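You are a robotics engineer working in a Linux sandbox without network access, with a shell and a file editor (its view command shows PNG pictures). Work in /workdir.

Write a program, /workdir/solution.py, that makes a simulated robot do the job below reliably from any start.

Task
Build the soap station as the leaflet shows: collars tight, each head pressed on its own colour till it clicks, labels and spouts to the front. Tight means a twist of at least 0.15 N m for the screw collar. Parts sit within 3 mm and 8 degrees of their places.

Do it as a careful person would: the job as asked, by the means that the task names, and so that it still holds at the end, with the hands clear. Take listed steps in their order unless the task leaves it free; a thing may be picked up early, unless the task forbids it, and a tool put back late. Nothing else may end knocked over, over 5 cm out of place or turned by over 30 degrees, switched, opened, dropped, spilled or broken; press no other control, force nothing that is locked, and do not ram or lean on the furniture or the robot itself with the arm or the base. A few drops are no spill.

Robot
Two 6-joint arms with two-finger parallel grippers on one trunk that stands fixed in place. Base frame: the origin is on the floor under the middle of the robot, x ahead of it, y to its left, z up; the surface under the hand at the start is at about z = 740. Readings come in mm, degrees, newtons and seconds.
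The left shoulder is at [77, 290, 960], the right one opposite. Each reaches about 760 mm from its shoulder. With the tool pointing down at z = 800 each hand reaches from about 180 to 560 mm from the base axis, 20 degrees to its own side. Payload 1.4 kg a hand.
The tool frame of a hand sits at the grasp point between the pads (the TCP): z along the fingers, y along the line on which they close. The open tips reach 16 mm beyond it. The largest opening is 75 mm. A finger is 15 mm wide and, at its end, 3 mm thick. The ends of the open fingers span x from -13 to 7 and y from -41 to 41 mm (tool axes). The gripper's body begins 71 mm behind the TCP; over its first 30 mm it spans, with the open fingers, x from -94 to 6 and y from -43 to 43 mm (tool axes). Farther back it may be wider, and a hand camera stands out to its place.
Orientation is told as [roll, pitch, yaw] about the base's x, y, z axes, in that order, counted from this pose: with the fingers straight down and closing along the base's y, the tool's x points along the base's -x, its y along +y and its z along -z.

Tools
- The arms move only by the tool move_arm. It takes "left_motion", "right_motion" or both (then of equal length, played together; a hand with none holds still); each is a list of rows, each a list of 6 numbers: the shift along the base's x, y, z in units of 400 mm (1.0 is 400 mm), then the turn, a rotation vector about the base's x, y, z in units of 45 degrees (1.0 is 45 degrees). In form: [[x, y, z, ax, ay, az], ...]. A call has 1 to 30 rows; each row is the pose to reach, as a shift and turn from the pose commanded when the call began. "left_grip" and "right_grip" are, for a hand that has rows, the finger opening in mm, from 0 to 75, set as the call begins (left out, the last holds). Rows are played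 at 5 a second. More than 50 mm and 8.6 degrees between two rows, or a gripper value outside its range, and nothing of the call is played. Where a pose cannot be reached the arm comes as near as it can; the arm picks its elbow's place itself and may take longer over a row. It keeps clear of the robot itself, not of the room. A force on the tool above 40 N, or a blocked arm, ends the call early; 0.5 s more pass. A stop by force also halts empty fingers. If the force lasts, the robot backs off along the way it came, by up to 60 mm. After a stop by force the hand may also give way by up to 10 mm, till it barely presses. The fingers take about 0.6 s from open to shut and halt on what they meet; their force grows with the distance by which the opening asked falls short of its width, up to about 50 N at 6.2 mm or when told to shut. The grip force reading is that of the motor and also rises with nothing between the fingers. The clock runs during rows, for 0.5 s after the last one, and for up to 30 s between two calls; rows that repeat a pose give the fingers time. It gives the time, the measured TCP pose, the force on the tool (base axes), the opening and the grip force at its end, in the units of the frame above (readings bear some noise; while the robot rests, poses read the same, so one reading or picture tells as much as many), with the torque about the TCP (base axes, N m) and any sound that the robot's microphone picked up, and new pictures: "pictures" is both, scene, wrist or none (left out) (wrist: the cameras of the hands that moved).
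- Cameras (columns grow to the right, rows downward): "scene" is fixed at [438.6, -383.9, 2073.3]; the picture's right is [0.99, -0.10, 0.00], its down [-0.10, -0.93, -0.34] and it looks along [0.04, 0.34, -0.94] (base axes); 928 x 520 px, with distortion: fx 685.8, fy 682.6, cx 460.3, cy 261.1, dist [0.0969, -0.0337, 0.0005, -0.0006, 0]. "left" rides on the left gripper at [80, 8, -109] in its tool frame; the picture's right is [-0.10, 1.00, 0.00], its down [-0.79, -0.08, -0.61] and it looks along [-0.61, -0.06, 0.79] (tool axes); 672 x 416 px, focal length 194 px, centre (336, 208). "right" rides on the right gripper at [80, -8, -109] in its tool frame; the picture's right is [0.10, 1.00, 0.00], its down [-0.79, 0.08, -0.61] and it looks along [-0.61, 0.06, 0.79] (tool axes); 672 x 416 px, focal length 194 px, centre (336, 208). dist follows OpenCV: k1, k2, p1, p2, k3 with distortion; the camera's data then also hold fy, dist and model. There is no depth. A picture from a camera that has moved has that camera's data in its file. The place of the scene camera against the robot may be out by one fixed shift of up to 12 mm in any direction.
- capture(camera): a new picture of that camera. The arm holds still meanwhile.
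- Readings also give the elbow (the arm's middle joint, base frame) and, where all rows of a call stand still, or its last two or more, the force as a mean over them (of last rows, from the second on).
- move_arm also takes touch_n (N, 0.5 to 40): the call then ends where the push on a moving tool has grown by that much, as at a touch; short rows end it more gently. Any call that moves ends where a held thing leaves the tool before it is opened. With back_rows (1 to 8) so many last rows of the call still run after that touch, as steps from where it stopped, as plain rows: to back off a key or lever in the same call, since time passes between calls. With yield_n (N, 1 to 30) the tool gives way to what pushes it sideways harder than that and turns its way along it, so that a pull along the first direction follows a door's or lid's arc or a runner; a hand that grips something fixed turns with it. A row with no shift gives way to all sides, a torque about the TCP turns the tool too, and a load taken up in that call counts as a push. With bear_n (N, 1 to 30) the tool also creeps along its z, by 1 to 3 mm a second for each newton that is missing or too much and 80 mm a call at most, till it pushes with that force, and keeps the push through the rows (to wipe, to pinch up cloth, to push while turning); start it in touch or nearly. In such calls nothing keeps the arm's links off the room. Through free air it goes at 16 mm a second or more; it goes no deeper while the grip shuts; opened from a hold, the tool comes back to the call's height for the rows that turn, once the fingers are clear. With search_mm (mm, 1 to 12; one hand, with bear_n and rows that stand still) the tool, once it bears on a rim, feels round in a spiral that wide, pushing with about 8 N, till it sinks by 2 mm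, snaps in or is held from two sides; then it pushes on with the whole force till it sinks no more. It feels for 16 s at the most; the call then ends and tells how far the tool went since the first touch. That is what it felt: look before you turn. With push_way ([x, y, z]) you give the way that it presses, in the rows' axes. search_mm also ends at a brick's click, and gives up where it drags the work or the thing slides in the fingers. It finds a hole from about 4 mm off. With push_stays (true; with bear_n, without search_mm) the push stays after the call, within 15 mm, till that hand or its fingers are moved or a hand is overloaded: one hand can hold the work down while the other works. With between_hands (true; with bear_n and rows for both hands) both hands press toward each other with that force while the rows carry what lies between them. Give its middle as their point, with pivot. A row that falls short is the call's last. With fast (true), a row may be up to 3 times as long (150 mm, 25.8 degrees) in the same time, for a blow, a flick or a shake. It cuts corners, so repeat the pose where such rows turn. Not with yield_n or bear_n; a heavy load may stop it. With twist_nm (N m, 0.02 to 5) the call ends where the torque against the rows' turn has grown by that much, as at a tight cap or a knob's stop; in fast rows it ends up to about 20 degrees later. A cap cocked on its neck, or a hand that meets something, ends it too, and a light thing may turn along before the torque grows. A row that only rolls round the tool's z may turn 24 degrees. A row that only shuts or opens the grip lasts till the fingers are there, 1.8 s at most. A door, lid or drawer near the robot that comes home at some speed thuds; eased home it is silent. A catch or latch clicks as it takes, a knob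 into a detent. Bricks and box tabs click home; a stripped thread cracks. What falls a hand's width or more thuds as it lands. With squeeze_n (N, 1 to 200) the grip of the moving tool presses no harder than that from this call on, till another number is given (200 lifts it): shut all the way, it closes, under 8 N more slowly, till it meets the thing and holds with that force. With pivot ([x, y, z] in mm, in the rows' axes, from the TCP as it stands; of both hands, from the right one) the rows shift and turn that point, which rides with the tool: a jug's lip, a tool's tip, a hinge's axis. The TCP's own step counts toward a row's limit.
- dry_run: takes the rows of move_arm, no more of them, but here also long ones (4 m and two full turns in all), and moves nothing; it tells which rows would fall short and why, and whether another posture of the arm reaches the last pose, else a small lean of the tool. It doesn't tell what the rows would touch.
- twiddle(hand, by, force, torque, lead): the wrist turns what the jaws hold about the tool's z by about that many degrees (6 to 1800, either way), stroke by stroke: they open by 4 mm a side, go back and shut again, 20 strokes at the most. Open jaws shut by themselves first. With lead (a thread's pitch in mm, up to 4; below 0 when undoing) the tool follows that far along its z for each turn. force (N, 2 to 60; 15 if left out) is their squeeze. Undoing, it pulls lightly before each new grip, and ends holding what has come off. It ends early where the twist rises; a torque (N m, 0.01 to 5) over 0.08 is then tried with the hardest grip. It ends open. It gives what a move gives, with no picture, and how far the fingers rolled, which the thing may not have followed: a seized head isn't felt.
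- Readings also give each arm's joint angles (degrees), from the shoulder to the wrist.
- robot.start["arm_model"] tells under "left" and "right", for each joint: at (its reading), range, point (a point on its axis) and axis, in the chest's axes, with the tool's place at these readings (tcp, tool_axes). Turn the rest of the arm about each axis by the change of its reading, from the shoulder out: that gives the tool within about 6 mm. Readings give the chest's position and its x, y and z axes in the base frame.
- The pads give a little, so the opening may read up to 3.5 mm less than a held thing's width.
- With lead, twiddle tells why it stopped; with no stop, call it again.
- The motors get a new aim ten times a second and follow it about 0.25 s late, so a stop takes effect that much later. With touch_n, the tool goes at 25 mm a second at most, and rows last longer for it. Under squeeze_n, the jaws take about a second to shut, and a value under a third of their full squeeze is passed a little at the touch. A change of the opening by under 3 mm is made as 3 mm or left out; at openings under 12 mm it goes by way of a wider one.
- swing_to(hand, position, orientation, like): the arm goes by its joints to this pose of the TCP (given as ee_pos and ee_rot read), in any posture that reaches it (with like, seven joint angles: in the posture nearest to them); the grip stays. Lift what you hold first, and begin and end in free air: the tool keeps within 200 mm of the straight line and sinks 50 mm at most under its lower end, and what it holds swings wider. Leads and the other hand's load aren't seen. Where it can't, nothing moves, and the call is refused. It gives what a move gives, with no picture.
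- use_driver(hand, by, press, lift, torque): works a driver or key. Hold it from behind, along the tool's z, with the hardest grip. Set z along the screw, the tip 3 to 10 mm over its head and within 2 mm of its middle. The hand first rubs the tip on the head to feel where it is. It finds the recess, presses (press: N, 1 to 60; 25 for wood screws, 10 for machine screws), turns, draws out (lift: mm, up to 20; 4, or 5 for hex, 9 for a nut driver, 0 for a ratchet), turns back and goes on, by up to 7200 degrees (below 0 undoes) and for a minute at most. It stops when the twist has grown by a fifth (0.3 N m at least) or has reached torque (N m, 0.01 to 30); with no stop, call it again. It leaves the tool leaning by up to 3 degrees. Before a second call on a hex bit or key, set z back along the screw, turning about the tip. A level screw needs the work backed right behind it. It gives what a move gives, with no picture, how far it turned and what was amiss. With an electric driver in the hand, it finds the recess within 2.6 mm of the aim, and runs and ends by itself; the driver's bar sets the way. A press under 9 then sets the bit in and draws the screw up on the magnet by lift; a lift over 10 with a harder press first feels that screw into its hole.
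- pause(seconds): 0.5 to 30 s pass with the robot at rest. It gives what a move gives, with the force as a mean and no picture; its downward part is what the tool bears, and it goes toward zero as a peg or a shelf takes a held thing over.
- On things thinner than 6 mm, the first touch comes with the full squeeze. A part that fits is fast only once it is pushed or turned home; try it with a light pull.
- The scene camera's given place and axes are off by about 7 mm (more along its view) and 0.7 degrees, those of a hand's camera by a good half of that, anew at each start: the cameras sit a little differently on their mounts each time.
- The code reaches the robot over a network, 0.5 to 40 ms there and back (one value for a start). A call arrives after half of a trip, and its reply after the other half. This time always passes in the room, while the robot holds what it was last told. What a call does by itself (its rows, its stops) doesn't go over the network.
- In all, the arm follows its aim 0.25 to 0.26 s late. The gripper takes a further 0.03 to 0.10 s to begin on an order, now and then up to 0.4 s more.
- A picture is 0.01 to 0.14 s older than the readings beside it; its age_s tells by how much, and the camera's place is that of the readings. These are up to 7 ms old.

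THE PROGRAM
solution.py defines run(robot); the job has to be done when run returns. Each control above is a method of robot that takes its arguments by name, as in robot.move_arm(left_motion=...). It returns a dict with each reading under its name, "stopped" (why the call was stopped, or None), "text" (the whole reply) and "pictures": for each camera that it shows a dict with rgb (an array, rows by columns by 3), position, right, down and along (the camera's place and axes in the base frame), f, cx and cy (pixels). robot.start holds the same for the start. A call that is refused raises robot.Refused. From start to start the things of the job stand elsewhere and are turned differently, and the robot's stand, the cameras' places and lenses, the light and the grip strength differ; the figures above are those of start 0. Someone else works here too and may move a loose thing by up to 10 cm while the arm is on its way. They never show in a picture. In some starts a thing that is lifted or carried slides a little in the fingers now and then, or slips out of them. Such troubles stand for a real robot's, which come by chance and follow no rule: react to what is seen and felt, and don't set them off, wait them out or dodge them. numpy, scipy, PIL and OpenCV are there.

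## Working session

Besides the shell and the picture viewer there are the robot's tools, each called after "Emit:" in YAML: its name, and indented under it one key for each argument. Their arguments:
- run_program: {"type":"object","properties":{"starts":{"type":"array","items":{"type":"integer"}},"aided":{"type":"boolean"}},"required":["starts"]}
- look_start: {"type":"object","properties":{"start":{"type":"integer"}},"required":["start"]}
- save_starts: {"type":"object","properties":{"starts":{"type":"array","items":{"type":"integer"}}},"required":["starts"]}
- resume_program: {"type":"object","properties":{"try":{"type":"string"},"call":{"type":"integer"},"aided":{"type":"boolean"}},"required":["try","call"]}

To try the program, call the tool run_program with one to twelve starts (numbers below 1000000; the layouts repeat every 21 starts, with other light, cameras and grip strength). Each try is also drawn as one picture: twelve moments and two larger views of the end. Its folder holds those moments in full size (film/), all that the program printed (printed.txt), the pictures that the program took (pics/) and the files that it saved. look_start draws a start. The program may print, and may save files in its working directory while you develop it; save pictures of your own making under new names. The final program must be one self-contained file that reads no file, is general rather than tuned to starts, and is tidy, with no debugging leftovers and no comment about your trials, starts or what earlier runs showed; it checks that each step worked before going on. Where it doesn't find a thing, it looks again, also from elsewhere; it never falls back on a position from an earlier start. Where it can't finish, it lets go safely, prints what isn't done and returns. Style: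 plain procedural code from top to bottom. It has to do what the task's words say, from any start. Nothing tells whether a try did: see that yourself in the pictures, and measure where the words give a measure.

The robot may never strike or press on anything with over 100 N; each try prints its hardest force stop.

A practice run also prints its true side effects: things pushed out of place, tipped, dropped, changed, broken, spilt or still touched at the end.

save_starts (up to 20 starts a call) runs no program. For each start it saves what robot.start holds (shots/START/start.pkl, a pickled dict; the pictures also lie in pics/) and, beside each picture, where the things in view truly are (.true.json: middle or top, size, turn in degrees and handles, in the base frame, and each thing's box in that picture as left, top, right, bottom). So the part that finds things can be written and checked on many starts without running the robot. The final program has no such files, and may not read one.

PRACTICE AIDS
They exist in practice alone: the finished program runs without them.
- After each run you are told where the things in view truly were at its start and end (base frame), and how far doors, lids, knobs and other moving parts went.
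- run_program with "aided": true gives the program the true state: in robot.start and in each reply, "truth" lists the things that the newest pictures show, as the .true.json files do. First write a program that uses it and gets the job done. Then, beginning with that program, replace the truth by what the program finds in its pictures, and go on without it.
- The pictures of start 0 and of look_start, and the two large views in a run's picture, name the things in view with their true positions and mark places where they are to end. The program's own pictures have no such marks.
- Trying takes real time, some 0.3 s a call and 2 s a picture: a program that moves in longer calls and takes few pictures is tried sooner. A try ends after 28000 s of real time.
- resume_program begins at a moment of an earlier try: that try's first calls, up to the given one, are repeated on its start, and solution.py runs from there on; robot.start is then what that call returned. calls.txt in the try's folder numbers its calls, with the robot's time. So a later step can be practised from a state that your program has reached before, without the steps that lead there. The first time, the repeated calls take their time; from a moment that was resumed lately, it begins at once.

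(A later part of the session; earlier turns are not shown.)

```bash
cd /workdir; cat src/60_plan.py src/40_find.py
```

```text
# ---------------------------------------------------------------- choosing a grip

LEANS = (0, 10, -10, 20, -20, 30, -30, 40, -40, 50, 60, 70, 78, 85)
LIFT = dict(bottle=70, bar=45, insert=108, collar=35, head=35)      # straight up from where it is taken
HOVER = dict(bottle=36, bar=42, insert=104, collar=60, head=40)     # where it is lined up, above its seat
ENTRY = dict(bottle=27, bar=31, insert=32, collar=32, head=13)      # just short of the narrow part of the way
SHORT = dict(bottle=0, bar=12, insert=0, collar=10, head=0)          # where it is let go


def grip_at(point, yaw, lean, tilt, width, cost, floor=None):
    """A way to take a thing. With a floor, the fingertips come down to just above that height."""
    opening = min(75.0, width + (10 if tilt else 16))
    T = aim(point, yaw, lean, tilt) @ shift(z=-8)
    if floor is not None:
        tips = moved(T, list(itertools.product((-7, 7.5), (-opening / 2 - 2.5, opening / 2 + 2.5), (17,))))
        T = raised(T, floor - tips[:, 2].min())
    return dict(pose=T, width=width, opening=opening, cost=cost + 0.1 * abs(lean) + 0.5 * abs(tilt))


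def grips(kind):
    """The ways to take a thing that stands upright, in its own axes."""
    around, origin = range(0, 360, 15), (0, 0, 0)
    if kind == 'bottle':
        return ([grip_at((0, 0, 68), yaw, lean, 0, 48, 0) for yaw in range(0, 360, 90) for lean in LEANS]
                + [grip_at(origin, yaw, lean, 0, 24, 5, 93.5) for yaw in around for lean in LEANS])
    if kind == 'bar':
        return [grip_at((x, 0, 0), yaw + skew, lean, tilt, 42 + abs(skew) / 2, abs(x) / 4 + abs(skew) / 2, -9 if tilt else -5)
                for x in (0, -25, 25) for yaw in (0, 180) for skew in (0, -13, 13, -25, 25)
                for lean in (0, 15, -15, 30, -30, 38, 45) for tilt in (0, -7, 7, -14, 14)]
    if kind == 'insert':
        return [grip_at(origin, yaw, lean, 0, 13, 0, 4.5) for yaw in range(0, 360, 10) for lean in LEANS]
    if kind == 'collar':
        return [grip_at(origin, yaw, lean, 0, 33, 0, 4.5) for yaw in around for lean in LEANS[:11]]
    return [grip_at(origin, yaw, lean, 0, 27, abs(wrapped(yaw - 90, 180)) / 15, 4.5) for yaw in around
            for lean in LEANS[:11] if abs(wrapped(yaw - 90, 180)) <= 45]


def reach_cost(hand, T, lift):
    least = min(leeway(hand, T), leeway(hand, raised(T, lift)))
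    return 0.02 * max(0, 22 - least) ** 2 if least > 1.5 else math.inf


def room_cost(hand, thing, pose, grip, lift, opening):
    """How cramped the hand is with this grip on a thing at this pose, and on the way straight up."""
    points = moved(pose @ grip['pose'], hand_points(hand, opening))
    palm = points[:len(PALM_SKINS[hand])]
    least = min(palm[:, 2].min() - TABLE - 5, *(clearance(points + (0, 0, up), [thing['name']]) for up in (0, lift / 2, lift)))
    if least < 2.5 or points[:, 2].min() < TABLE + 2.5 or gap_to(points, pose, BULK[thing['kind']]) < 1.5:
        return math.inf
    return 0.15 * max(0, 12 - least) ** 2


def release_opening(grip):
    return min(grip['opening'], grip['width'] + 10)


def grip_cost(hand, thing, pose, grip, placing):
    """How awkward a grip is for taking a thing at this pose or for placing it there; infinite if it can't be used."""
    lift = LIFT[thing['kind']]
    if placing:
        pose, lift = raised(pose, SHORT[thing['kind']]), HOVER[thing['kind']] - SHORT[thing['kind']]
    cost = reach_cost(hand, pose @ grip['pose'], lift)
    if cost < math.inf:
        cost += room_cost(hand, thing, pose, grip, lift, release_opening(grip) if placing else grip['opening'])
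    return cost


def goals_like(thing, goal):
    """The poses in which a thing is as good as at this goal."""
    period = dict(bar=180, insert=10, collar=15).get(thing['kind'], 360)
    return [goal @ turn('z', yaw) for yaw in range(0, 360, period)]


def usable(thing, poses, placing):
    """(cost, hand, number of the grip, pose) for the grips that work on a thing at any of these poses, best first."""
    found, costs = [], {}
    for hand, (number, grip), pose in itertools.product(SIDE, enumerate(GRIPS[thing['kind']]), poses):
        key = hand, grip['width'], (np.round(pose @ grip['pose'], 3) + 0.0).tobytes()
        if key not in costs:
            costs[key] = grip['cost'] / 2 + grip_cost(hand, thing, pose, grip, placing)
        if costs[key] < math.inf:
            found.append((costs[key] + TRIED.get((thing['name'], hand, number), 0), hand, number, pose))
    return sorted(found, key=lambda item: item[0])


def carries(thing, takes, puts):
    """The plans that join a way of taking a thing to a way of putting it, best first."""
    ends = {}
    for cost, hand, number, goal in puts:
        ends.setdefault((hand, number), []).append((cost, goal))
    plans = [dict(cost=cost + more + np.linalg.norm(untwist(inverse(start) @ goal)[:3]) / 400, hand=hand, number=number,
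                  grip=GRIPS[thing['kind']][number], start=start, goal=goal)
             for cost, hand, number, start in takes for more, goal in ends.get((hand, number), ())]
    return sorted(plans, key=lambda plan: plan['cost'])


def has_way(thing, plan):
    kind, grip = thing['kind'], plan['grip']['pose']
    thing['hand'] = plan['hand']
    way = route(plan['hand'], raised(plan['start'] @ grip, LIFT[kind]), raised(plan['goal'] @ grip, HOVER[kind]),
                plan['grip']['width'], moved(inverse(grip), skin(thing['shape'], 9)), kind in ('bottle', 'bar'))
    thing['hand'] = None
    return way is not None


def first_with_way(thing, plans):
    return next((plan for plan in plans[:3] + plans[3:40:9] if has_way(thing, plan)), None)


def free_spots(thing):
    """Places among the things, and so on the table, where this one has room."""
    known = np.array([other['last'][:2, 3] for other in THINGS.values() if other['kind'] not in ('stand', 'leaflet')])
    sides = ConvexHull(np.vstack([known, JOB['places']])).equations
    spots = []
    for x, y in itertools.product(range(260, 640, 20), range(-440, 441, 20)):
        if (sides @ (x, y, 1)).max() < 10:
            room = min(gap_to(np.array([(x, y, TABLE + z) for z in (5, 110)]), other['pose'], BULK[other['kind']])
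                       for other in THINGS.values() if other is not thing and other['pose'] is not None)
            spots.append((min(room, 110) - abs(math.hypot(x - 60, abs(y) - 300) - 380) / 8, x, y))
    chosen = []
    for _, x, y in sorted(spots, reverse=True):
        if all(math.dist((x, y), other) > 90 for other in chosen):
            chosen.append((x, y))
    return chosen[:6]


def plan_relay(thing, takes, puts):
    """The best plan for setting a thing down on the table such that it can then be carried to its goal, or None."""
    body, best = skin(thing['shape'], 9), None
    for x, y in free_spots(thing):
        poses = [shift(x, y, TABLE) @ turn('z', yaw) @ RESTS[thing['kind']][-(thing['kind'] == 'bar')] for yaw in range(0, 360, 30)]
        poses = [pose for pose in poses if clearance(moved(pose, body), [thing['name']]) > 15]
        onward = {id(plan['start']): plan['cost'] for plan in carries(thing, usable(thing, poses, False), puts)[::-1]}
        plans = [dict(plan, cost=plan['cost'] + onward[id(plan['goal'])], relay=True)
                 for plan in carries(thing, takes, usable(thing, poses, False)) if id(plan['goal']) in onward]
        plan = first_with_way(thing, sorted(plans, key=lambda plan: plan['cost']))
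        if plan and (best is None or plan['cost'] < best['cost']):
            best = plan
        if best and best['cost'] < takes[0][0] + puts[0][0] + 6:
            break
    return best


def plan_carry(thing, goal):
    """How to bring a thing to its goal: straight there or, where that is awkward, first to a better place."""
    takes, puts = usable(thing, [thing['pose']], False), usable(thing, goals_like(thing, goal), True)
    if not takes or not puts:
        return None
    plan = first_with_way(thing, carries(thing, takes, puts))
    if plan is None or (plan['cost'] > takes[0][0] + puts[0][0] + 15 and thing['kind'] != 'insert'):
        relay = plan_relay(thing, takes, puts)
        if relay and (plan is None or relay['cost'] + 8 < plan['cost']):
            return relay
    return plan


GRIPS = {kind: grips(kind) for kind in LIFT}
TRIED = {}    # added costs for the grips that have gone wrong
# ---------------------------------------------------------------- finding things

# For each paint: the least and the most of brightness, of redness and of yellowness.
TINTS = dict(table=((0.62, -0.08, -0.05), (2, 0.08, 0.17)), black=((0, -0.15, -0.25), (0.33, 0.15, 0.2)),
             purple=((0, 0.17, -1), (2, 2, 0.12)), orange=((0, 0.35, 0.52), (2, 2, 3)), teal=((0, -2, -2), (2, -0.18, -0.04)),
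             wood=((0.28, 0.12, 0.2), (2, 0.35, 0.5)), label=((0.5, -0.13, -0.2), (2, 0.13, 0.12)),
             paper=((0.5, -0.1, -0.3), (2, 0.1, -0.045)), white=((0.6, -0.1, -0.3), (2, 0.1, -0.045)),
             bore=((0, -0.15, -0.25), (0.42, 0.22, 0.4)))
CELL = 4.0
PLAN = np.stack(np.meshgrid(np.arange(120, 920, CELL), np.arange(-700, 701, CELL), indexing='ij'), -1)
SYMMETRY = dict(holder=180, bottle=90, bar=180, block=180, collar=1)

# How each kind may rest on the table, the usual way first.
RESTS = dict(bar=[shift(z=12), shift()],
             bottle=[shift(), shift(-45, 0, 24) @ turn('y', 90)],
             insert=[shift(z=12) @ turn('y', 84.5)],
             collar=[shift()],
             head=[shift(), shift(z=17.7) @ turn('y', 180)])


def painted(view, paint):
    """Which pixels may show this paint. Chrome is whatever does not look like the table."""
    if paint in ('chrome', 'mirror'):
        return 1 - painted(view, 'table')
    tones = view['tones']
    return cv2.inRange(np.dstack([tones[..., 0], tones[..., 1:] / (tones[..., :1] + 0.1)]), *TINTS[paint]) / np.float32(255)


def uncovered(view):
    """Which pixels show neither the hand nor a known thing."""
    mask = np.ones(view['tones'].shape[:2], np.uint8)
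    for T, piece in surroundings(view):
        corners = moved(T, piece['corners'])
        if corners[:, 2].max() > 15:
            corners[:, 2] = np.maximum(corners[:, 2], 5)
            cv2.fillConvexPoly(mask, cv2.convexHull(project(view, corners).round().astype(np.int32)), 0)
    return cv2.erode(mask, np.ones((5, 5))).astype(np.float32)


def evidence(views, plan, slices):
    """For each (paint, height), a map over the plan with the share of the views that show the paint there."""
    sums = np.zeros((len(slices), *plan.shape[:2], 2), np.float32)
    for view in views:
        free, from_room = uncovered(view), inverse(camera(view))
        layers = {paint: np.dstack([painted(view, paint) * free, free]) for paint in {paint for paint, _ in slices}}
        level = (plan @ from_room[:3, :2].T + from_room[:3, 3]).astype(np.float32)
        for total, (paint, z) in zip(sums, slices):
            points = level + np.float32((TABLE + z) * from_room[:3, 2])
            pixels = points[..., :2] / np.maximum(points[..., 2:], 1) * np.float32(view['f']) + np.float32(view['centre'])
            weight = np.minimum(1, (1.3 * view['f']) ** 2 / np.einsum('ijk,ijk->ij', points, points)) * (points[..., 2] > 15)
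            total += cv2.remap(layers[paint], pixels, None, cv2.INTER_LINEAR) * weight[..., None]
    return sums[..., 0] / (sums[..., 1] + 0.15)


def stencils(thing, rest):
    """Level cuts through a resting thing, as (paint, height): weights that add up to 1 on it and -1 round it."""
    paint = thing['colour'] or ('black' if thing['kind'] == 'holder' else thing['shape'][0]['paint'])
    pieces = [piece for piece in thing['shape'] if piece['paint'] == paint]
    corners = moved(rest, np.vstack([piece['corners'] for piece in pieces]))
    half = int(np.hypot(corners[:, 0], corners[:, 1]).max() / CELL) + 6
    x, y = np.mgrid[-half:half + 1, -half:half + 1] * CELL
    cuts = {}
    for z in corners[:, 2].min() + np.ptp(corners[:, 2]) * np.array((0.15, 0.5, 0.83)):
        points = moved(inverse(rest), np.dstack([x, y, np.full(x.shape, z)]))
        inside = np.any([(points @ p['planes'][:, :3].T + p['planes'][:, 3]).max(-1) < 1 for p in pieces], axis=0)
        away = ndimage.distance_transform_edt(~inside) * CELL
        cuts[paint, z] = inside, (away > 5) & (away < 17)
    if thing['kind'] == 'collar' and slant(rest) < 45:
        cuts = {(paint, z): cuts[paint, z], ('bore', 18): (np.hypot(x, y) < 5, np.abs(np.hypot(x, y) - 18) < 6)}
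    if thing['kind'] == 'leaflet':
        front, ends = (np.abs(x) < 210) & (np.abs(y + 20) < 16), (np.abs(np.abs(x) - 225) < 10) & (np.abs(y) < 16)
        cuts = {(paint, 2): (inside, front | ends), ('table', 2): (front | ends, inside)}
    return {key: np.float32(on / on.sum() - off / off.sum()) for key, (on, off) in cuts.items() if on.any()}


def candidates(thing, views, rest, count, centre=(450, 0), reach=900):
    """The best few (score, pose) for a thing that rests in this way within reach of a point; 1 is the top score."""
    cuts = stencils(thing, rest)
    near = np.abs(PLAN - centre) < reach + thing['size']
    plan = PLAN[near[:, 0, 0]][:, near[0, :, 1]]
    maps = evidence(views, plan, list(cuts))
    allowed = (np.linalg.norm(plan - centre, axis=2) < reach) & (np.hypot(plan[..., 0] - 60, np.abs(plan[..., 1]) - 300) < 850)
    period = SYMMETRY.get(thing['kind'], 360) if slant(rest) < 45 else 360
    found = []
    for yaw in range(0, period, 4 if thing['size'] > 130 else 10):
        score = 1
        for chart, cut in zip(maps, cuts.values()):
            turned = cv2.warpAffine(cut, cv2.getRotationMatrix2D((len(cut) // 2,) * 2, yaw, 1), cut.shape)
            score = score * np.maximum(cv2.filter2D(chart, -1, turned), 0.02) ** (1 / len(cuts))
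        peaks = np.argwhere((score == cv2.dilate(score, np.ones((9, 9)))) & allowed & (score > 0.1))
        found += [(float(score[i, j]), plan[i, j], yaw) for i, j in peaks]
    best = []
    for score, place, yaw in sorted(found, key=lambda item: -item[0]):
        if len(best) < count and all(math.dist(place, p) > 30 or abs(wrapped(yaw - a, period)) > 25 for _, p, a in best):
            best.append((score, place, yaw))
    return [(score, shift(*place, TABLE) @ turn('z', yaw) @ rest) for score, place, yaw in best]


def clearest(views, thing, pose, count):
    """The views that show most of a thing's outline at this pose."""
    def length(view):
        T = inverse(camera(view)) @ pose
        if not in_picture(view, T[:3, 3], -40):
            return 0
        return outline(view, [(T, piece) for piece in thing['shape']], hand_pieces(view))['weights'].sum()
    return [view for seen, view in sorted(zip(map(length, views), views), key=lambda item: -item[0])[:count] if seen > 8]


def refined(views, thing, pose, doubt):
    """Fit a thing that rests on the table to several views. Gives its pose and the share of its outline found."""
    found, length = 0.0, 1e-6
    for number, view in enumerate(views + views[:1]):
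        result = fit_thing(view, thing, doubt, pose, slide=0 if number else 9, sway=(0.2, 1))
        pose, doubt = result['pose'], result['doubt'] + on_table(pose, 0.5, 0.5)
        found, length = found + result['share'] * result['length'], length + result['length']
    return pose, found / length


def on_table(pose, place, yaw):
    """The doubt about a thing that can only shift and turn on the table."""
    return spread((0.05, 0.05, yaw, place, place, 0.3), inverse(pose) @ shift(*pose[:3, 3]))


def tally(views, thing, pose, paints):
    """How many pixels would show these paints of a thing at this pose, and how many of them do."""
    due = seen = 0
    for view in views:
        T = inverse(camera(view)) @ pose
        corners = moved(T, np.vstack([piece['corners'] for piece in thing['shape'] if piece['paint'] in paints]))
        pixels = project(view, corners[in_picture(view, corners, -60)])
        if len(pixels):
            low, high = np.clip([pixels.min(0), pixels.max(0) + 1], 0, view['tones'].shape[1::-1]).astype(int)
            step = max(1, round(math.sqrt(np.prod(high - low) / 900)))
            rows, columns = np.mgrid[low[1]:high[1]:step, low[0]:high[0]:step].reshape(2, -1)
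            own = [(T, piece) for piece in thing['shape']]
            hit = cast(rays(view, np.c_[columns, rows]), own + surroundings(view, [thing['name']]))[1]
            for number, (_, piece) in enumerate(own):
                if piece['paint'] in paints and (hit == number).any():
                    due += step ** 2 * (hit == number).sum()
                    seen += step ** 2 * painted(view, piece['paint'])[rows, columns][hit == number].sum()
    return due, seen


def find(thing, views, ways=1, **region):
    """Search the views for a thing on the table, in its first few ways of resting. Tells whether it was found."""
    set_pose(thing, None)
    found = []
    for rest in RESTS.get(thing['kind'], [shift()])[:ways]:
        for score, guess in candidates(thing, views, rest, 6 if thing['kind'] == 'collar' else 3, **region):
            pose, share = refined(clearest(views, thing, guess, 3), thing, guess, on_table(guess, 6, 12))
            if score > 0.2 and share > 0.35:
                found.append((score * share, upright(pose @ inverse(rest), TABLE) @ rest))
    if found:
        set_pose(thing, max(found, key=lambda item: item[0])[1])
    return bool(found)


def find_front(thing, views):
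    """Turn a bottle's or the holder's pose so that its label or name plates are in front. Tells whether that is sure."""
    paints, usual = (COLOURS, 0.18) if thing['kind'] == 'holder' else (['label'], 0.4)
    options = []
    for yaw in range(0, 360, SYMMETRY[thing['kind']]):
        due, seen = tally(views, thing, thing['pose'] @ turn('z', yaw), paints)
        options.append(((seen / usual + 80) / (due + 80), yaw))
    (second, _), (best, yaw) = sorted(options)[-2:]
    set_pose(thing, thing['pose'] @ turn('z', yaw))
    return second < max(best - 0.55, 0.15 * best)
```

```bash
cd /workdir; cat src/30_fit.py; cat dev/e2.py dev/e1.py dev/aid.py dev/log.py build.py
```

```text
# ---------------------------------------------------------------- laying shapes on pictures

# Brightness, red less green, and yellow less blue, all relative to the table top.
PAINTS = dict(table=(1, 0, 0), steel=(0.85, 0.04, -0.2), post=(0.9, 0.03, -0.13), black=(0.15, 0, -0.03),
              purple=(0.38, 0.28, -0.18), orange=(0.58, 0.43, 0.56), teal=(0.45, -0.43, -0.33), wood=(0.6, 0.2, 0.3),
              white=(0.95, 0, -0.15), label=(1, 0, -0.1), paper=(1, 0, -0.12), hand=(0.15, 0, 0), hole=(0.1, 0, 0),
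              chrome=(0.8, 0, -0.1), mirror=(0.7, 0, -0.1), bore=(0.15, 0, 0))
CHANGEABLE = ('post', 'white', 'chrome', 'mirror', 'bore')   # may look lighter or darker than their surroundings
TONE_WEIGHTS = np.array([1, 2, 2.0])


def project(view, points):
    """Pixels for points in the camera's axes."""
    return points[..., :2] / np.maximum(points[..., 2:], 1e-3) * view['f'] + view['centre']


def rays(view, pixels):
    return np.c_[(pixels - view['centre']) / view['f'], np.ones(len(pixels))]


def sample(image, pixels):
    pixels = pixels.astype(np.float32)
    return cv2.remap(image, pixels[..., 0], pixels[..., 1], cv2.INTER_LINEAR, borderMode=cv2.BORDER_REPLICATE)


def tones_of(rgb):
    """The picture in the tones of PAINTS. The table is the bright, yellowish bulk of its upper half."""
    some = rgb[2:len(rgb) // 2, 2::4].reshape(-1, 3).astype(np.float32)
    some = some[some.sum(1) >= np.median(some.sum(1))]
    yellow = (some[:, 0] + some[:, 1]) / 2 / (some[:, 2] + 1)
    low, high = np.percentile(yellow, (40, 85))
    c = rgb / np.maximum(np.median(some[(yellow >= low) & (yellow <= high)], axis=0), 1)
    return np.dstack([c.mean(2), c[..., 0] - c[..., 1], (c[..., 0] + c[..., 1]) / 2 - c[..., 2]]).astype(np.float32)


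def make_view(hand, picture):
    """A picture with the readings and the holding that go with it."""
    return dict(hand=hand, tones=tones_of(picture['rgb']), f=picture['f'],
                centre=np.array([picture['cx'], picture['cy']]) - 0.5, joints=read_joints(hand),
                opening=JOB['reply'][hand + '_opening'], held=ARMS[hand]['held'], grasp=ARMS[hand]['grasp'])


def camera(view):
    arm = ARMS[view['hand']]
    return true_pose(view['hand'], view['joints'], arm['errors']) @ arm['mount']


def hand_pieces(view):
    """The solids of the hand, each with its pose in the camera's axes."""
    T = inverse(ARMS[view['hand']]['mount'])
    return [(T, piece) for piece in PALM] + [(T @ shift(y=side * view['opening'] / 2), piece)
                                             for side in (-1, 1) for piece in FINGER_MASKS[side]]


def surroundings(view, without=()):
    """The solids of the hand and of the known things, each with its pose in the camera's axes."""
    pieces, from_room = hand_pieces(view), inverse(camera(view))
    for name, thing in THINGS.items():
        if name in without:
            continue
        if name == view['held']:
            T = inverse(view['grasp'] @ ARMS[view['hand']]['mount'])
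        elif thing['hand'] is None and thing['pose'] is not None:
            T = from_room @ thing['pose']
        else:
            continue
        pieces += [(T, piece) for piece in thing['shape']]
    return pieces


def cast(directions, pieces):
    """For each ray: the depth and the number of the first piece that it meets, or -1."""
    depth, hit = np.full(len(directions), np.inf), np.full(len(directions), -1)
    units = directions / np.linalg.norm(directions, axis=1, keepdims=True)
    for number, (T, piece) in enumerate(pieces):
        middle = moved(T, piece['middle'])
        near = np.flatnonzero(middle @ middle - (units @ middle) ** 2 < piece['radius'] ** 2)
        if len(near):
            normals = piece['planes'][:, :3] @ T[:3, :3].T
            slope = directions[near] @ normals.T + 1e-12
            at = (normals @ T[:3, 3] - piece['planes'][:, 3]) / slope
            enter, leave = np.where(slope < 0, at, 0).max(1), np.where(slope > 0, at, np.inf).min(1)
            first = (enter < leave) & (enter > 0) & (enter < depth[near])
            for x, radius in piece['holes']:
                ends = [moved(inverse(T), directions[near] * np.minimum(t, 1e4)[:, None]) for t in (enter, leave)]
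                first &= np.maximum(*(np.hypot(end[:, 0] - x, end[:, 1]) for end in ends)) > radius
            depth[near[first]], hit[near[first]] = enter[first], number
    return depth, hit


def across(view, points, tangents):
    """Pixels of points on edges, the edges' normals in the picture, and pixels per mm along them."""
    pixels = project(view, points)
    along = (project(view, points + 0.1 * tangents) - pixels) * 10
    scale = np.linalg.norm(along, axis=1) + 1e-9
    return pixels, np.c_[along[:, 1], -along[:, 0]] / scale[:, None], scale


def in_picture(view, points, border=4):
    pixels = project(view, points)
    height, width = view['tones'].shape[:2]
    return (points[..., 2] > 15) & (np.abs(pixels - (width / 2, height / 2)) < (width / 2 - border, height / 2 - border)).all(-1)


def outline(view, own, others):
    """Points on the visible outlines of the own pieces, with the paints on both sides."""
    found = []
    for number, (T, piece) in enumerate(own):
        sight = inverse(T)[:3, 3] - piece['points']
        rim = ((sight * piece['first']).sum(1) > 0) != ((sight * piece['second']).sum(1) > 0)
        found.append(np.c_[moved(T, piece['points'][rim]), piece['tangents'][rim] @ T[:3, :3].T,
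                           (piece['first'] + piece['second'])[rim] @ T[:3, :3].T, piece['lengths'][rim],
                           np.full(rim.sum(), number)])
    found = np.vstack(found)
    found = found[in_picture(view, found[:, :3])]
    points, outward, numbers = found[:, :3], found[:, 6:9], found[:, 10].astype(int)
    pixels, normals, scale = across(view, points, found[:, 3:6])
    normals *= np.sign(((project(view, points + 0.1 * outward) - pixels) * normals).sum(1))[:, None]
    pieces = own + others
    depth, hit = cast(rays(view, np.vstack([pixels + k * normals for k in (0, -0.7, 0.7, 2)])), pieces)
    paints = np.array([piece['paint'] for _, piece in pieces] + ['table'])
    _, inner, outer, beyond = paints[hit.reshape(4, -1)]
    clear = ((depth[:len(points)] > points[:, 2] - 0.5) & (inner == paints[numbers]) & (outer != inner)
             & (beyond == outer) & (outer != 'hand'))
    edges = dict(points=points, pixels=pixels, normals=normals, inner=inner, outer=outer,
                 weights=np.minimum(found[:, 9] * scale / 3, 1))
    return {key: value[clear] for key, value in edges.items()}


def steps(edges, change):
    """How well changes of tone, several for each edge point, match the paints there; 1 is a fair match."""
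    due = np.array([np.subtract(PAINTS[b], PAINTS[a]) for a, b in zip(edges['inner'], edges['outer'])]) * TONE_WEIGHTS
    size = np.linalg.norm(due, axis=1, keepdims=True) + 1e-6
    signed = np.einsum('nsc,nc->ns', change, due / size * TONE_WEIGHTS) / (0.22 * size + 0.03)
    either = np.isin(edges['inner'], CHANGEABLE) & ~np.isin(edges['outer'], ('black', 'hole'))
    return np.where(either[:, None], np.linalg.norm(change * (1, 1.5, 1.5), axis=2) / 0.11, signed)


def crossings(view, edges, reach):
    """Where along each edge point's normal the picture has a matching edge, and how clearly."""
    offsets = np.arange(-reach - 1.5, reach + 1.6, 0.5)
    normals = edges['normals']
    line = edges['pixels'][:, None] + offsets[None, :, None] * normals[:, None]
    beside = np.c_[-normals[:, 1], normals[:, 0]][:, None]
    tones = sum(sample(view['tones'], line + k * beside) for k in (-1, 0, 1)) / 3
    match = steps(edges, tones[:, 4:] - tones[:, :-4])
    before, here, after = match[:, :-2], match[:, 1:-1], match[:, 2:]
    peak = (here > before) & (here >= after) & (here > 0)
    at = offsets[3:-3] + np.where(peak, 0.25 * (after - before) / np.where(peak, 2 * here - before - after, 1), 0)
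    return at, np.where(peak, 1 - 1 / (1 + np.abs(here) ** 3), 0)


def best_slide(view, edges, reach):
    """The shift of the whole outline, in pixels, at which it matches the picture best."""
    smooth = cv2.GaussianBlur(view['tones'], (0, 0), 1.0)
    slides = np.mgrid[-reach:reach + 0.1:1.5, -reach:reach + 0.1:1.5].reshape(2, -1).T
    outer, inner = (sample(smooth, (edges['pixels'] + k * edges['normals'])[:, None] + slides) for k in (1.5, -1.5))
    return slides[(edges['weights'] @ np.clip(steps(edges, outer - inner), -0.5, 2)).argmax()]


def fit(view, guess, trace, prior, reach=6, slide=0):
    """Adjust a pose in the camera's axes until the outline that trace gives for it lies on the picture's edges.

    Gives the pose, the information on it, the doubt that is left, the share of the outline that was
    found, and its length. A seventh unknown takes up how much blur and sharpening widen the outline.
    """
    T, stiffness, change = guess, np.linalg.inv(block_diag(prior, 0.15 ** 2)), np.zeros(7)
    stages = [(reach, (reach / 1.5, reach / 2, reach / 3, reach / 4)), (4, (2, 1.5, 1.2, 1)), (2, (1, 0.8, 0.7, 0.6))]
    for span, widths in ([(slide, ())] if slide else []) + stages:
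        edges = trace(T)
        weights, normals = edges['weights'], edges['normals']
        if weights.sum() < 5:
            return dict(pose=guess, information=np.zeros((6, 6)), doubt=prior, share=0.0, length=0.0)
        local = moved(inverse(T), edges['points'])
        slopes = np.stack([((project(view, moved(T @ twist(d), local)) - edges['pixels']) * normals).sum(1) * 100
                           for d in np.eye(6) * 0.01] + [np.ones(len(local))], 1)
        pull, change[:6] = stiffness[:, :6] @ untwist(inverse(guess) @ T), 0
        if widths:
            at, clearness = crossings(view, edges, span)
        else:
            weighted = slopes.T * weights / 4
            change = np.linalg.solve(weighted @ slopes + stiffness, weighted @ normals @ best_slide(view, edges, span) - pull)
        for width in np.repeat(widths, 2):
            votes = clearness * np.exp(-0.5 * ((at - (slopes @ change)[:, None]) / width) ** 2)
            total = votes.sum(1)
            weighted = slopes.T * (weights * total / (total + 0.1)) / (2 * width ** 2)
            change = np.linalg.solve(weighted @ slopes + stiffness, weighted @ ((votes * at).sum(1) / (total + 1e-9)) - pull)
        T = T @ twist(change[:6])
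    doubt = np.linalg.inv(weighted @ slopes + stiffness)[:6, :6]
    return dict(pose=T, information=np.linalg.inv(doubt) - stiffness[:6, :6], doubt=doubt, length=float(weights.sum()),
                share=float(weights @ np.minimum(total, 1) / weights.sum()))


def fit_things(view, members, guess, doubt, slide=0, sway=(0.15, 0.4)):
    """Fit a rigid group of (thing, pose in the group) in the room; sway is the doubt about the camera's pose."""
    eye = camera(view)
    guess = inverse(eye) @ guess
    others = surroundings(view, [thing['name'] for thing, _ in members])

    def trace(T):
        return outline(view, [(T @ place, piece) for thing, place in members for piece in thing['shape']], others)

    result = fit(view, guess, trace, doubt + spread(np.repeat(sway, 3), inverse(guess)), slide=slide)
    return dict(result, in_camera=result['pose'], pose=eye @ result['pose'])


def fit_thing(view, thing, doubt, guess=None, **options):
    return fit_things(view, [(thing, np.eye(4))], thing['pose'] if guess is None else guess, doubt, **options)


# ---------------------------------------------------------------- calibration

def finger_edges(view, T):
    """Points on the outlines of the fingers, for a pose of the tool in the camera's axes."""
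    s, points, tangents = SIDE[view['hand']], [], []
    for side, chain in FINGER_OUTLINES.items():
        chain = (np.array(chain) + (0, side * view['opening'] / 2, 0)) * (1, s, 1)
        for a, b in zip(chain, chain[1:]):
            length = np.linalg.norm(b - a)
            count = max(1, int(length / 3))
            points += [a + (b - a) * (i + 0.5) / count for i in range(count)]
            tangents += [(b - a) / length * s] * count
    points = moved(T, points)
    pixels, normals, _ = across(view, points, np.array(tangents) @ T[:3, :3].T)
    return dict(points=points, pixels=pixels, normals=normals, weights=np.ones(len(points)),
                inner=np.full(len(points), 'hand'), outer=np.full(len(points), 'table'))


def calibrate_mount(hand, views):
    """Find how the camera sits on the hand. The fingers stand out in the mean of several pictures."""
    view = dict(views[-1], tones=np.mean([v['tones'] for v in views], axis=0))
    mount = ARMS[hand]['mount']
    result = fit(view, inverse(mount), lambda T: finger_edges(view, T), spread((0.4, 0.4, 0.4, 3, 3, 5), mount), 20)
    if result['share'] < 0.5:
        raise Trouble(f'the {hand} camera does not show its fingers')
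    ARMS[hand]['mount'] = inverse(result['pose'])


ERROR_SIZES = np.array([1, 1, 1, 3, 3, 3, 0.7, 0.7, 0.7, 10, 10, 6, 0.2, 0.2, 0.2, 2, 2, 3])


def calibrate_arms(sightings):
    """Find the arms' errors and the holder's pose from (view, fit of the holder) pairs."""
    start = THINGS['holder']['pose']
    scatter = spread((0.1, 0.1, 0.1, 0.4, 0.4, 0.4))
    roots = [np.linalg.cholesky(np.linalg.inv(np.linalg.inv(result['information'] + np.eye(6) * 1e-3) + scatter)).T
             for _, result in sightings]

    def unpack(x):
        return dict(left=x[:18], right=x[18:36]), start @ twist((0, 0, x[36], x[37], x[38], 0))

    def misfit(x):
        errors, holder = unpack(x)
        terms = [x[:36] / np.tile(ERROR_SIZES, 2), x[36:] / 100]
        for (view, result), root in zip(sightings, roots):
            eye = true_pose(view['hand'], view['joints'], errors[view['hand']]) @ ARMS[view['hand']]['mount']
            terms.append(root @ untwist(inverse(eye @ result['in_camera']) @ holder))
        return np.concatenate(terms)

    first = np.r_[ARMS['left']['errors'], ARMS['right']['errors'], 0, 0, 0]
    errors, THINGS['holder']['pose'] = unpack(least_squares(misfit, first, loss='soft_l1', f_scale=2, ftol=1e-4).x)
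    for hand in SIDE:
        set_errors(hand, errors[hand])
# development wrappers: logging, snapshots, resuming
import pickle,json,glob
RESUME=json.load(open('/workdir/tmp/resume.json')) if os.path.exists('/workdir/tmp/resume.json') else {}
def N(): return JOB['robot'].n+JOB.get('n0',0)
def truth_of(kind_name,near=None):
    ts=[t for t in JOB.get('truth',[]) if kind_name in t['name']]
    return min(ts,key=lambda t:np.linalg.norm(np.subtract(t['centre'],near))) if ts else None
TN=dict(bottle='bottle',bar='locking bar',insert='pump insert',collar='collar',head='pump head')
_look=look
def look(hand):
    pic=JOB['robot'].capture(camera=hand);v=make_view(hand,pic['pictures'][hand]);v['n']=N()
    if 'truth' in pic:
        JOB['truth']=pic['truth'];h=truth_of('station holder',(0,0,0))
        if h: JOB['H']=shift(*h['centre'][:2],740)@turn('z',h['yaw'])
        th=JOB.get('part')
        if th and 'H' in JOB and not JOB.get('quiet'):
            t=truth_of(TN[th['kind']],tool(hand)[:3,3])
            if t: print(f"    {N()} TRUE {t['name']} on holder",moved(inverse(JOB['H']),t['centre'])[:2],'foot',t['foot_top_z'][0]-740,'yaw',round(wrapped(t['yaw']-heading(JOB['H']))),'tilt',t['tilt'],flush=True)
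    return v
_send=send
def send(hand,commands,may_stop=False,**o):
    try: return _send(hand,commands,may_stop,**o)
    finally:
        r=JOB['reply']
        if JOB.get('loud') or r['stopped'] or r.get('heard') or 'out of reach' in r['text']:
            T=true_pose(hand,backward(hand,inverse(shoulder(hand))@ARMS[hand]['command'])[0],ARMS[hand]['errors']);p=tool(hand)
            print(f"      {N()} z {p[2,3]-740:.1f} lag",-shortfall(hand,T)[3:]+ARMS[hand]['trim'][3:],'yaw',round(as_polar(hand,p)[3]),'F',r[hand+'_contact_force'],'Mz',r[hand+'_torque'][2],'op',r[hand+'_opening'],r['stopped'] or '',r.get('heard') or '','OOR' if 'out of reach' in r['text'] else '',flush=True)
def traced(name,loud=None,quiet=None,show=lambda *a:''):
    f=globals()[name]
    def g(*a,**k):
        old=JOB.get('loud'),JOB.get('quiet'),VERBOSE[0];t0=time.process_time()
        if loud is not None: JOB['loud']=loud
        if quiet is not None: JOB['quiet']=quiet;VERBOSE[0]=not quiet
        print(f'{N()} {name}',show(*a),flush=True)
        try: return f(*a,**k)
        finally: JOB['loud'],JOB['quiet'],VERBOSE[0]=old
    globals()[name]=g
def _show_take(hand,thing,grip):
    JOB['part']=thing;return f"{hand} {thing['name']} w{grip['width']} {as_polar(hand,thing['pose']@grip['pose'])} in thing {as_polar('left',shoulder('left')@shift(300)@grip['pose'])[3:]}"
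traced('take',show=_show_take);traced('survey',quiet=True);traced('search',quiet=True,show=lambda t:t['name']);traced('take_stock',quiet=True)
traced('lower',loud=True);traced('press',loud=True);traced('tighten',loud=True);traced('line_up',loud=False,show=lambda h,s:as_polar(h,THINGS['holder']['pose']@s@ARMS[h]['grasp']));traced('check');traced('set_down');traced('release',loud=False)
_recover=recover
def recover():
    pickle.dump((ARMS,THINGS,TRIED,JOB['places']),open(f'state_{N():04d}.pkl','wb'));print(N(),'state',round(JOB['reply']['time_s']),'s cpu',round(time.process_time()),flush=True)
    _recover()
_run=run
def run(robot):
    robot=Log(robot)
    if RESUME and robot.start['time_s']>1:
        A,T,R,P=pickle.load(open(f"/workdir/{RESUME['try']}/state_{RESUME['call']:04d}.pkl",'rb'));ARMS.update(A);THINGS.update(T);TRIED.update(R)
        JOB.update(robot=robot,reply=robot.start,places=P,n0=RESUME['call']);fresh()
        global survey,begin
        survey=lambda:None;begin=lambda r:None
    if 'EXPERIMENT' in globals(): return EXPERIMENT(robot)
    _run(robot);print(N(),'END',round(JOB['reply']['time_s']),'s; fitted',len(group(THINGS['holder']))-1)
def pieces_of(thing,T): return [(T,p) for p in thing['shape']]
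def fresh():
    for n,t in list(THINGS.items()):
        t['shape']=add_thing(n,t['kind'],t['pose'],t['colour'])['shape'];THINGS[n]=t
def save_state(name):
    import pickle;pickle.dump((ARMS,THINGS,JOB['robot'].n),open('/workdir/tmp/'+name+'.pkl','wb'))
def load_state(robot,name):
    import pickle;A,T,n=pickle.load(open('/workdir/tmp/'+name+'.pkl','rb'));ARMS.update(A);THINGS.update(T);JOB.update(robot=robot,reply=robot.start);fresh()
_fit_things=fit_things
VERBOSE=[True]
def fit_things(view,members,guess,doubt,**o):
    r=_fit_things(view,members,guess,doubt,**o)
    if VERBOSE[0]:
        names=[t['name'] for t,_ in members]
        print('   ',view.get('n'),'fit',names[0],len(names),round(r['share'],2),round(r['length']),untwist(inverse(guess)@r['pose']),flush=True)
        view.setdefault('items',[]).append(([(r['in_camera']@P,p) for t,P in members for p in t['shape']],surroundings(view,names)))
        overlay(view,view['items'],f"{view['n']:03d}")
    return r
import sys,os,time;sys.path.insert(0,'/workdir/dev')
from log import Log
np.set_printoptions(precision=1,suppress=True,linewidth=170)
COL={'soap':'purple','lotion':'orange','gel':'teal'}
def from_truth(ts):
    k=dict(insert=0,collar=0,head=0)
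    for t in ts:
        n=t['name'];T=shift(*t['centre'][:2],t['foot_top_z'][0])@turn('z',t['yaw'])
        if n=='soap station holder': add_thing('holder','holder',T)
        elif n=='locking bar': add_thing('bar','bar',T)
        elif n=='pump holder': add_thing('block','block',T)
        elif 'bottle' in n: c=COL[n.split()[0]];add_thing(c+' bottle','bottle',T,c)
        elif n=='pump insert': k['insert']+=1;add_thing(f"insert {k['insert']}",'insert',raised(T,95.5))
        elif n=='screw collar': k['collar']+=1;add_thing(f"collar {k['collar']}",'collar',T)
        elif n=='pump head': c=COLOURS[k['head']];k['head']+=1;add_thing(c+' head','head',T@shift(y=13.2),c)
def say(tag,hand,T=None):
    r=JOB['reply'];e=''
    if T is not None: row=as_row(T,tool(hand));e=f'err {row[:3]*400} {row[3:]*45}'
    print(JOB['robot'].n,tag,e,'F',r[hand+'_contact_force'],'M',r[hand+'_torque'],'op',r[hand+'_opening'],r[hand+'_grasp_force'],r['stopped'] or '',{k:v for k,v in r.items() if not k.startswith(('left_','right_','chest','pictures','text','stopped','truth','time_s'))} or '',flush=True)
def overlay(view,items,name,sc=2.5):
    im=np.clip(view['tones'][...,0]*190,0,255).astype(np.uint8)
    im=view['rgb'][:,:,::-1] if 'rgb' in view else np.dstack([im]*3)
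    im=cv2.resize(np.ascontiguousarray(im[:300,120:560]),None,fx=sc,fy=sc,interpolation=cv2.INTER_CUBIC)
    for k,(own,others) in enumerate(items):
        for u in outline(view,own,others)['pixels']: cv2.circle(im,tuple(np.round(((u-[120,0]+.5)*sc-.5)*16).astype(int)),12,[(0,255,0),(255,255,0),(0,0,255)][k%3],-1,cv2.LINE_AA,4)
    os.makedirs('ov',exist_ok=True);cv2.imwrite(f'ov/{name}.jpg',im)
_make_view=make_view
def make_view(hand,picture):
    return dict(_make_view(hand,picture),rgb=picture['rgb'],n=getattr(JOB['robot'],'n',0))
def saved_truth(s):
    import json;ts={}
    for c in('scene','left','right'):
        for t in json.load(open(f'/workdir/shots/{s}/pics/000_{c}.true.json'))['things']: ts[t['name'],tuple(t['centre'])]=t
    from_truth(ts.values())
_say=say
def say(tag,hand,T=None):
    JOB['reply']={k:v for k,v in JOB['reply'].items() if 'allow a turn' not in k};_say(tag,hand,T)
import os,pickle,time,numpy as np,cv2
class Log:
    "dev wrapper: records each call and reply in calls.pkl"
    def __init__(s,robot):
        s.r=robot;s.start=robot.start;s.Refused=robot.Refused;os.makedirs('im',exist_ok=True);s.f=open('calls.pkl','wb');s.n=0
        s.dump('start',{},robot.start)
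    def dump(s,name,kw,rep):
        rep=dict(rep)
        for c,p in rep.get('pictures',{}).items(): cv2.imwrite(f'im/{s.n:03d}_{c}.png',p['rgb'][:,:,::-1],[cv2.IMWRITE_PNG_COMPRESSION,1])
        rep['pictures']={c:{k:v for k,v in p.items() if k!='rgb'} for c,p in rep.get('pictures',{}).items()}
        pickle.dump((s.n,name,kw,rep),s.f);s.f.flush()
    def __getattr__(s,name):
        def f(**kw):
            rep=getattr(s.r,name)(**kw);s.n+=1;s.dump(name,kw,rep);return rep
        return f
def load(run,rgb=True):
    out=[]
    with open(run+'/calls.pkl','rb') as f:
        while True:
            try: c=pickle.load(f)
            except EOFError: break
            if rgb:
                for cam,p in c[3]['pictures'].items():
                    im=cv2.imread(f'{run}/im/{c[0]:03d}_{cam}.png')
                    if im is not None: p['rgb']=im[:,:,::-1].copy()
            out.append(c)
    return out
import sys,glob
text='\n\n'.join(open(f).read() for f in sorted(glob.glob('/workdir/src/[0-9]*.py')))
open('/workdir/dev/core.py','w').write(text)
for f in sys.argv[1:]: text+='\n\n'+open(f).read()
open('/workdir/solution.py','w').write(text)
```

```bash
cd /workdir; ls runs | tail -12; grep -n "press" -A28 runs/023_start4/printed.txt | cut -c1-170 | head -130
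```

```text
022_start47
022_start49
022_start51
022_start56
022_start58
022_start59
022_start60
022_start61
023_start16
023_start22
023_start4
023_start9
521:518 press 
522-518 line_up [-21.6 358.4 914.2  18.4   9.6   0.1]
523-    520 TRUE pump head on holder [-74.5 -14.6] foot 192.0 yaw -1 tilt 0
524-    520 fit purple head 1 0.65 31 [ 0.   0.1 -0.1  0.  -0.   0.3]
525-    520 fit holder 11 0.63 826 [ 0.1  0.3  0.3 -0.9  0.5  0.8]
526-    520 fit purple bottle 2 0.62 99 [ 0.1 -0.   0.1 -0.2 -0.7 -0. ]
527-      522 z 202.5 lag [-1.6  1.2 -0.5] yaw 18 F [4.0, -1.7, 1.7] Mz -0.01 op 26.0   
528-      523 z 199.4 lag [-1.4  1.  -0.6] yaw 19 F [2.9, -0.8, 1.0] Mz -0.04 op 26.0   
529-      524 z 198.0 lag [-0.6  0.8  1. ] yaw 19 F [0.3, 0.3, 2.1] Mz 0.02 op 26.0   
530-      525 z 194.9 lag [0.1 0.1 0.9] yaw 19 F [-1.6, 0.0, 1.6] Mz -0.05 op 26.0   
531-      526 z 190.4 lag [-0.6 -0.1 -0.6] yaw 19 F [0.6, -0.4, 1.1] Mz -0.01 op 26.0   
532-      527 z 187.9 lag [-0.8  0.3 -0.1] yaw 19 F [2.2, -1.3, 1.8] Mz 0.0 op 26.0   
533-      528 z 186.9 lag [-0.1  0.2  1.9] yaw 19 F [-0.2, -0.1, 1.2] Mz -0.01 op 26.0   
534-      529 z 181.6 lag [-0.3  0.3 -0.4] yaw 19 F [1.9, -0.8, 1.4] Mz -0.01 op 26.0   
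535-      530 z 180.4 lag [ 0.6 -0.2  1.4] yaw 19 F [-1.4, 0.6, 1.6] Mz -0.01 op 26.0   
536-      531 z 177.0 lag [ 0.9 -0.1  1. ] yaw 19 F [-0.7, -0.5, 3.0] Mz -0.02 op 26.0   
537-      532 z 176.4 lag [ 0.6 -0.1  3.4] yaw 19 F [3.3, -1.6, 9.8] Mz -0.02 op 26.0   
538-      533 z 174.5 lag [0.7 0.7 4.5] yaw 19 F [2.3, -1.5, 14.0] Mz 0.04 op 26.0   
539-      534 z 172.6 lag [0.9 0.5 5.6] yaw 19 F [0.0, 0.2, 14.5] Mz -0.02 op 26.0   
540-      535 z 171.8 lag [ 0.4 -0.1  7.8] yaw 19 F [1.0, -0.4, 19.8] Mz -0.04 op 26.0   
541-      536 z 171.4 lag [ 0.2 -0.7 10.4] yaw 19 F [-0.1, -0.4, 23.7] Mz 0.0 op 26.0   
542-      537 z 170.2 lag [-0.6  0.5 12.2] yaw 19 F [-0.7, 0.0, 25.4] Mz 0.01 op 26.0   
543-      538 z 167.1 lag [-1.3  0.4 12.1] yaw 19 F [-0.6, -0.1, 26.0] Mz 0.0 op 26.0  snap 
544-      539 z 172.6 lag [ 0.1 -0.8 -0.4] yaw 19 F [-5.2, 2.1, -0.8] Mz 0.0 op 26.0   
545-539 release 
546-541 check 
547-    542 TRUE pump head on holder [-75.6 -13.6] foot 152.0 yaw 0 tilt 0
548-    542 fit holder 11 0.63 786 [ 0.   0.2  0.3 -0.4  0.7  1.4]
549-    542 fit purple head 1 0.68 46 [ 0.1  0.1  0.1 -0.4  0.4 -2.6]
--
559:553 press 
560-553 line_up [-32.1 390.5 912.1  44.2  10.7   0. ]
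561-    555 TRUE pump head on holder [ -2.5 -13.1] foot 192.0 yaw -1 tilt 1
562-    555 fit orange head 1 0.74 27 [ 0.1 -0.1 -0.2  0.1  0.1 -0.1]
563-    555 fit holder 12 0.57 899 [-0.   0.1  0.2 -0.2  0.5  0.8]
564-    555 fit orange bottle 2 0.64 97 [ 0.1  0.  -0.2  0.6 -0.3 -0. ]
565-      557 z 202.2 lag [-1.   2.1  1.1] yaw 44 F [1.3, -0.4, 0.9] Mz -0.03 op 25.7   
566-      558 z 198.2 lag [-0.9  2.4  0.2] yaw 44 F [1.2, -0.5, 1.3] Mz 0.01 op 25.7   
567-      559 z 195.5 lag [0.2 0.3 0.5] yaw 45 F [-3.2, 2.3, -1.5] Mz -0.01 op 25.7   
568-      560 z 192.1 lag [-0.6  0.3  0.1] yaw 44 F [-1.1, 1.2, -0.4] Mz -0.02 op 25.7   
569-      561 z 189.6 lag [0.1 0.8 0.6] yaw 44 F [2.3, -0.8, 2.4] Mz -0.02 op 25.7   
570-      562 z 186.7 lag [-0.4 -0.   0.7] yaw 45 F [0.4, 0.5, 1.4] Mz 0.02 op 25.7   
571-      563 z 184.1 lag [-0.3 -0.9  1.1] yaw 45 F [0.0, 0.0, 0.8] Mz 0.0 op 25.7   
572-      564 z 180.7 lag [-0.1 -0.2  0.8] yaw 45 F [-0.1, 0.1, 1.8] Mz -0.01 op 25.7   
573-      565 z 177.2 lag [-0.2 -0.3  0.3] yaw 45 F [-1.6, 0.7, 1.0] Mz 0.02 op 25.7   
574-      566 z 175.7 lag [ 0.4 -0.2  1.7] yaw 44 F [0.0, -0.3, 5.9] Mz 0.02 op 25.7   
575-      567 z 175.1 lag [0.1 0.  4.1] yaw 45 F [3.7, -1.7, 11.6] Mz -0.02 op 25.7   
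576-      568 z 174.6 lag [0.  0.1 6.6] yaw 45 F [1.8, -1.7, 15.8] Mz 0.01 op 25.7   
577-      569 z 173.6 lag [0.1 0.3 8.6] yaw 45 F [-2.5, 1.6, 17.5] Mz 0.03 op 25.7   
578-      570 z 170.8 lag [-0.5 -0.1  8.8] yaw 45 F [1.4, -1.0, 21.7] Mz 0.0 op 25.7   
579-      571 z 170.0 lag [-0.5  0.6 11. ] yaw 45 F [-0.4, 0.2, 23.3] Mz 0.03 op 25.7   
580-      572 z 168.3 lag [-1.5  1.2 12.4] yaw 45 F [-1.6, 1.5, 25.4] Mz 0.06 op 25.7   
581-      573 z 166.0 lag [-1.9  1.1 13.1] yaw 44 F [-0.3, 0.8, 27.2] Mz 0.03 op 25.7   
582-      574 z 164.2 lag [-2.3  1.1 14.3] yaw 45 F [-0.3, 0.5, 29.2] Mz 0.01 op 25.7   
583-      575 z 163.4 lag [-2.2  1.2 16.4] yaw 44 F [-2.1, 2.3, 32.7] Mz 0.05 op 25.7   
584-      576 z 170.3 lag [0. 0. 0.] yaw 44 F [-1.9, 1.6, 14.4] Mz 0.01 op 25.7 stopped in row 4 (left hand): the force on the tool passed its limit at 43 N (the readings
585-      577 z 170.3 lag [-0.8 -0.9 -0.7] yaw 44 F [-1.3, 3.9, 12.9] Mz -0.09 op 25.7   
586-577 release 
587-579 check 
--
600:591 press 
601-591 line_up [-40.9 431.1 912.   38.1  19.2   0.3]
602-    593 TRUE pump head on holder [ 73.6 -15.4] foot 182.0 yaw -1 tilt 1
603-    593 fit teal head 1 0.66 31 [-0.1  0.  -0.2  0.1 -0.  -0. ]
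604-    593 fit holder 13 0.52 1052 [ 0.2  0.2  0.4 -0.4  0.7  1.1]
605-    593 fit teal bottle 2 0.56 113 [ 0.3 -0.  -0.1  0.3  0.1  0. ]
606-      595 z 192.7 lag [-2.6  0.9 -8.2] yaw 38 F [2.7, -2.2, 0.7] Mz -0.04 op 26.0   
607-      596 z 188.5 lag [-3.1  1.3 -9.4] yaw 38 F [2.9, -2.9, 1.3] Mz -0.02 op 26.0   
608-      597 z 189.9 lag [-0.9 -0.3 -5. ] yaw 38 F [-3.4, 3.0, -1.2] Mz -0.03 op 26.0   
609-      598 z 188.2 lag [ 0.3  0.3 -3.7] yaw 39 F [-0.4, -0.1, -1.3] Mz 0.03 op 26.0   
610-      599 z 184.3 lag [ 0.4  0.6 -4.6] yaw 38 F [4.2, -3.8, 0.5] Mz 0.0 op 26.0   
611-      600 z 183.9 lag [ 0.   0.3 -2. ] yaw 39 F [3.7, -3.1, 1.1] Mz -0.01 op 26.0   
612-      601 z 180.5 lag [ 0.1  0.2 -2.4] yaw 39 F [2.0, -1.8, -0.3] Mz -0.02 op 26.0   
613-      602 z 179.2 lag [ 0.1 -0.7 -0.6] yaw 39 F [0.4, -0.5, -0.2] Mz 0.01 op 26.0   
614-      603 z 176.8 lag [ 0.7 -0.2 -0.1] yaw 39 F [1.4, -0.6, 1.3] Mz 0.02 op 26.0   
615-      604 z 175.0 lag [ 0.8 -1.   1.2] yaw 39 F [4.1, -3.7, 6.3] Mz -0.01 op 26.0   
616-      605 z 174.2 lag [ 0.9 -0.4  3.4] yaw 39 F [3.5, -2.6, 8.5] Mz -0.01 op 26.0   
617-      606 z 173.4 lag [ 0.7 -1.   5.6] yaw 39 F [-0.9, 1.2, 11.5] Mz 0.01 op 26.0   
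618-      607 z 171.7 lag [ 1.4 -0.7  6.9] yaw 39 F [-0.8, 0.3, 15.6] Mz 0.05 op 26.0   
619-      608 z 170.3 lag [ 2.1 -0.4  8.5] yaw 39 F [-0.3, -0.3, 16.8] Mz 0.04 op 26.0   
620-      609 z 169.7 lag [ 1.3 -0.9 10.9] yaw 39 F [-3.6, 2.3, 17.4] Mz 0.01 op 26.0   
621-      610 z 168.8 lag [ 1.1 -0.7 13. ] yaw 39 F [-1.3, 0.6, 23.4] Mz -0.02 op 26.0   
622-      611 z 166.4 lag [ 0.7  0.1 13.6] yaw 38 F [-3.4, 2.2, 26.3] Mz 0.01 op 26.0   
623-      612 z 164.7 lag [ 0.2  0.5 14.9] yaw 38 F [-3.0, 1.6, 25.9] Mz 0.03 op 26.0   
624-      613 z 161.9 lag [ 0.   0.8 15.1] yaw 38 F [-2.9, 2.2, 29.6] Mz 0.03 op 26.0   
625-      614 z 160.5 lag [-0.4  2.  16.7] yaw 38 F [-4.7, 2.9, 32.7] Mz 0.08 op 26.0  snap 
626-      615 z 170.8 lag [ 2.3 -1.7 -0. ] yaw 38 F [-3.9, 2.8, -0.2] Mz -0.01 op 26.0   
627-615 release 
628-617 check 
```

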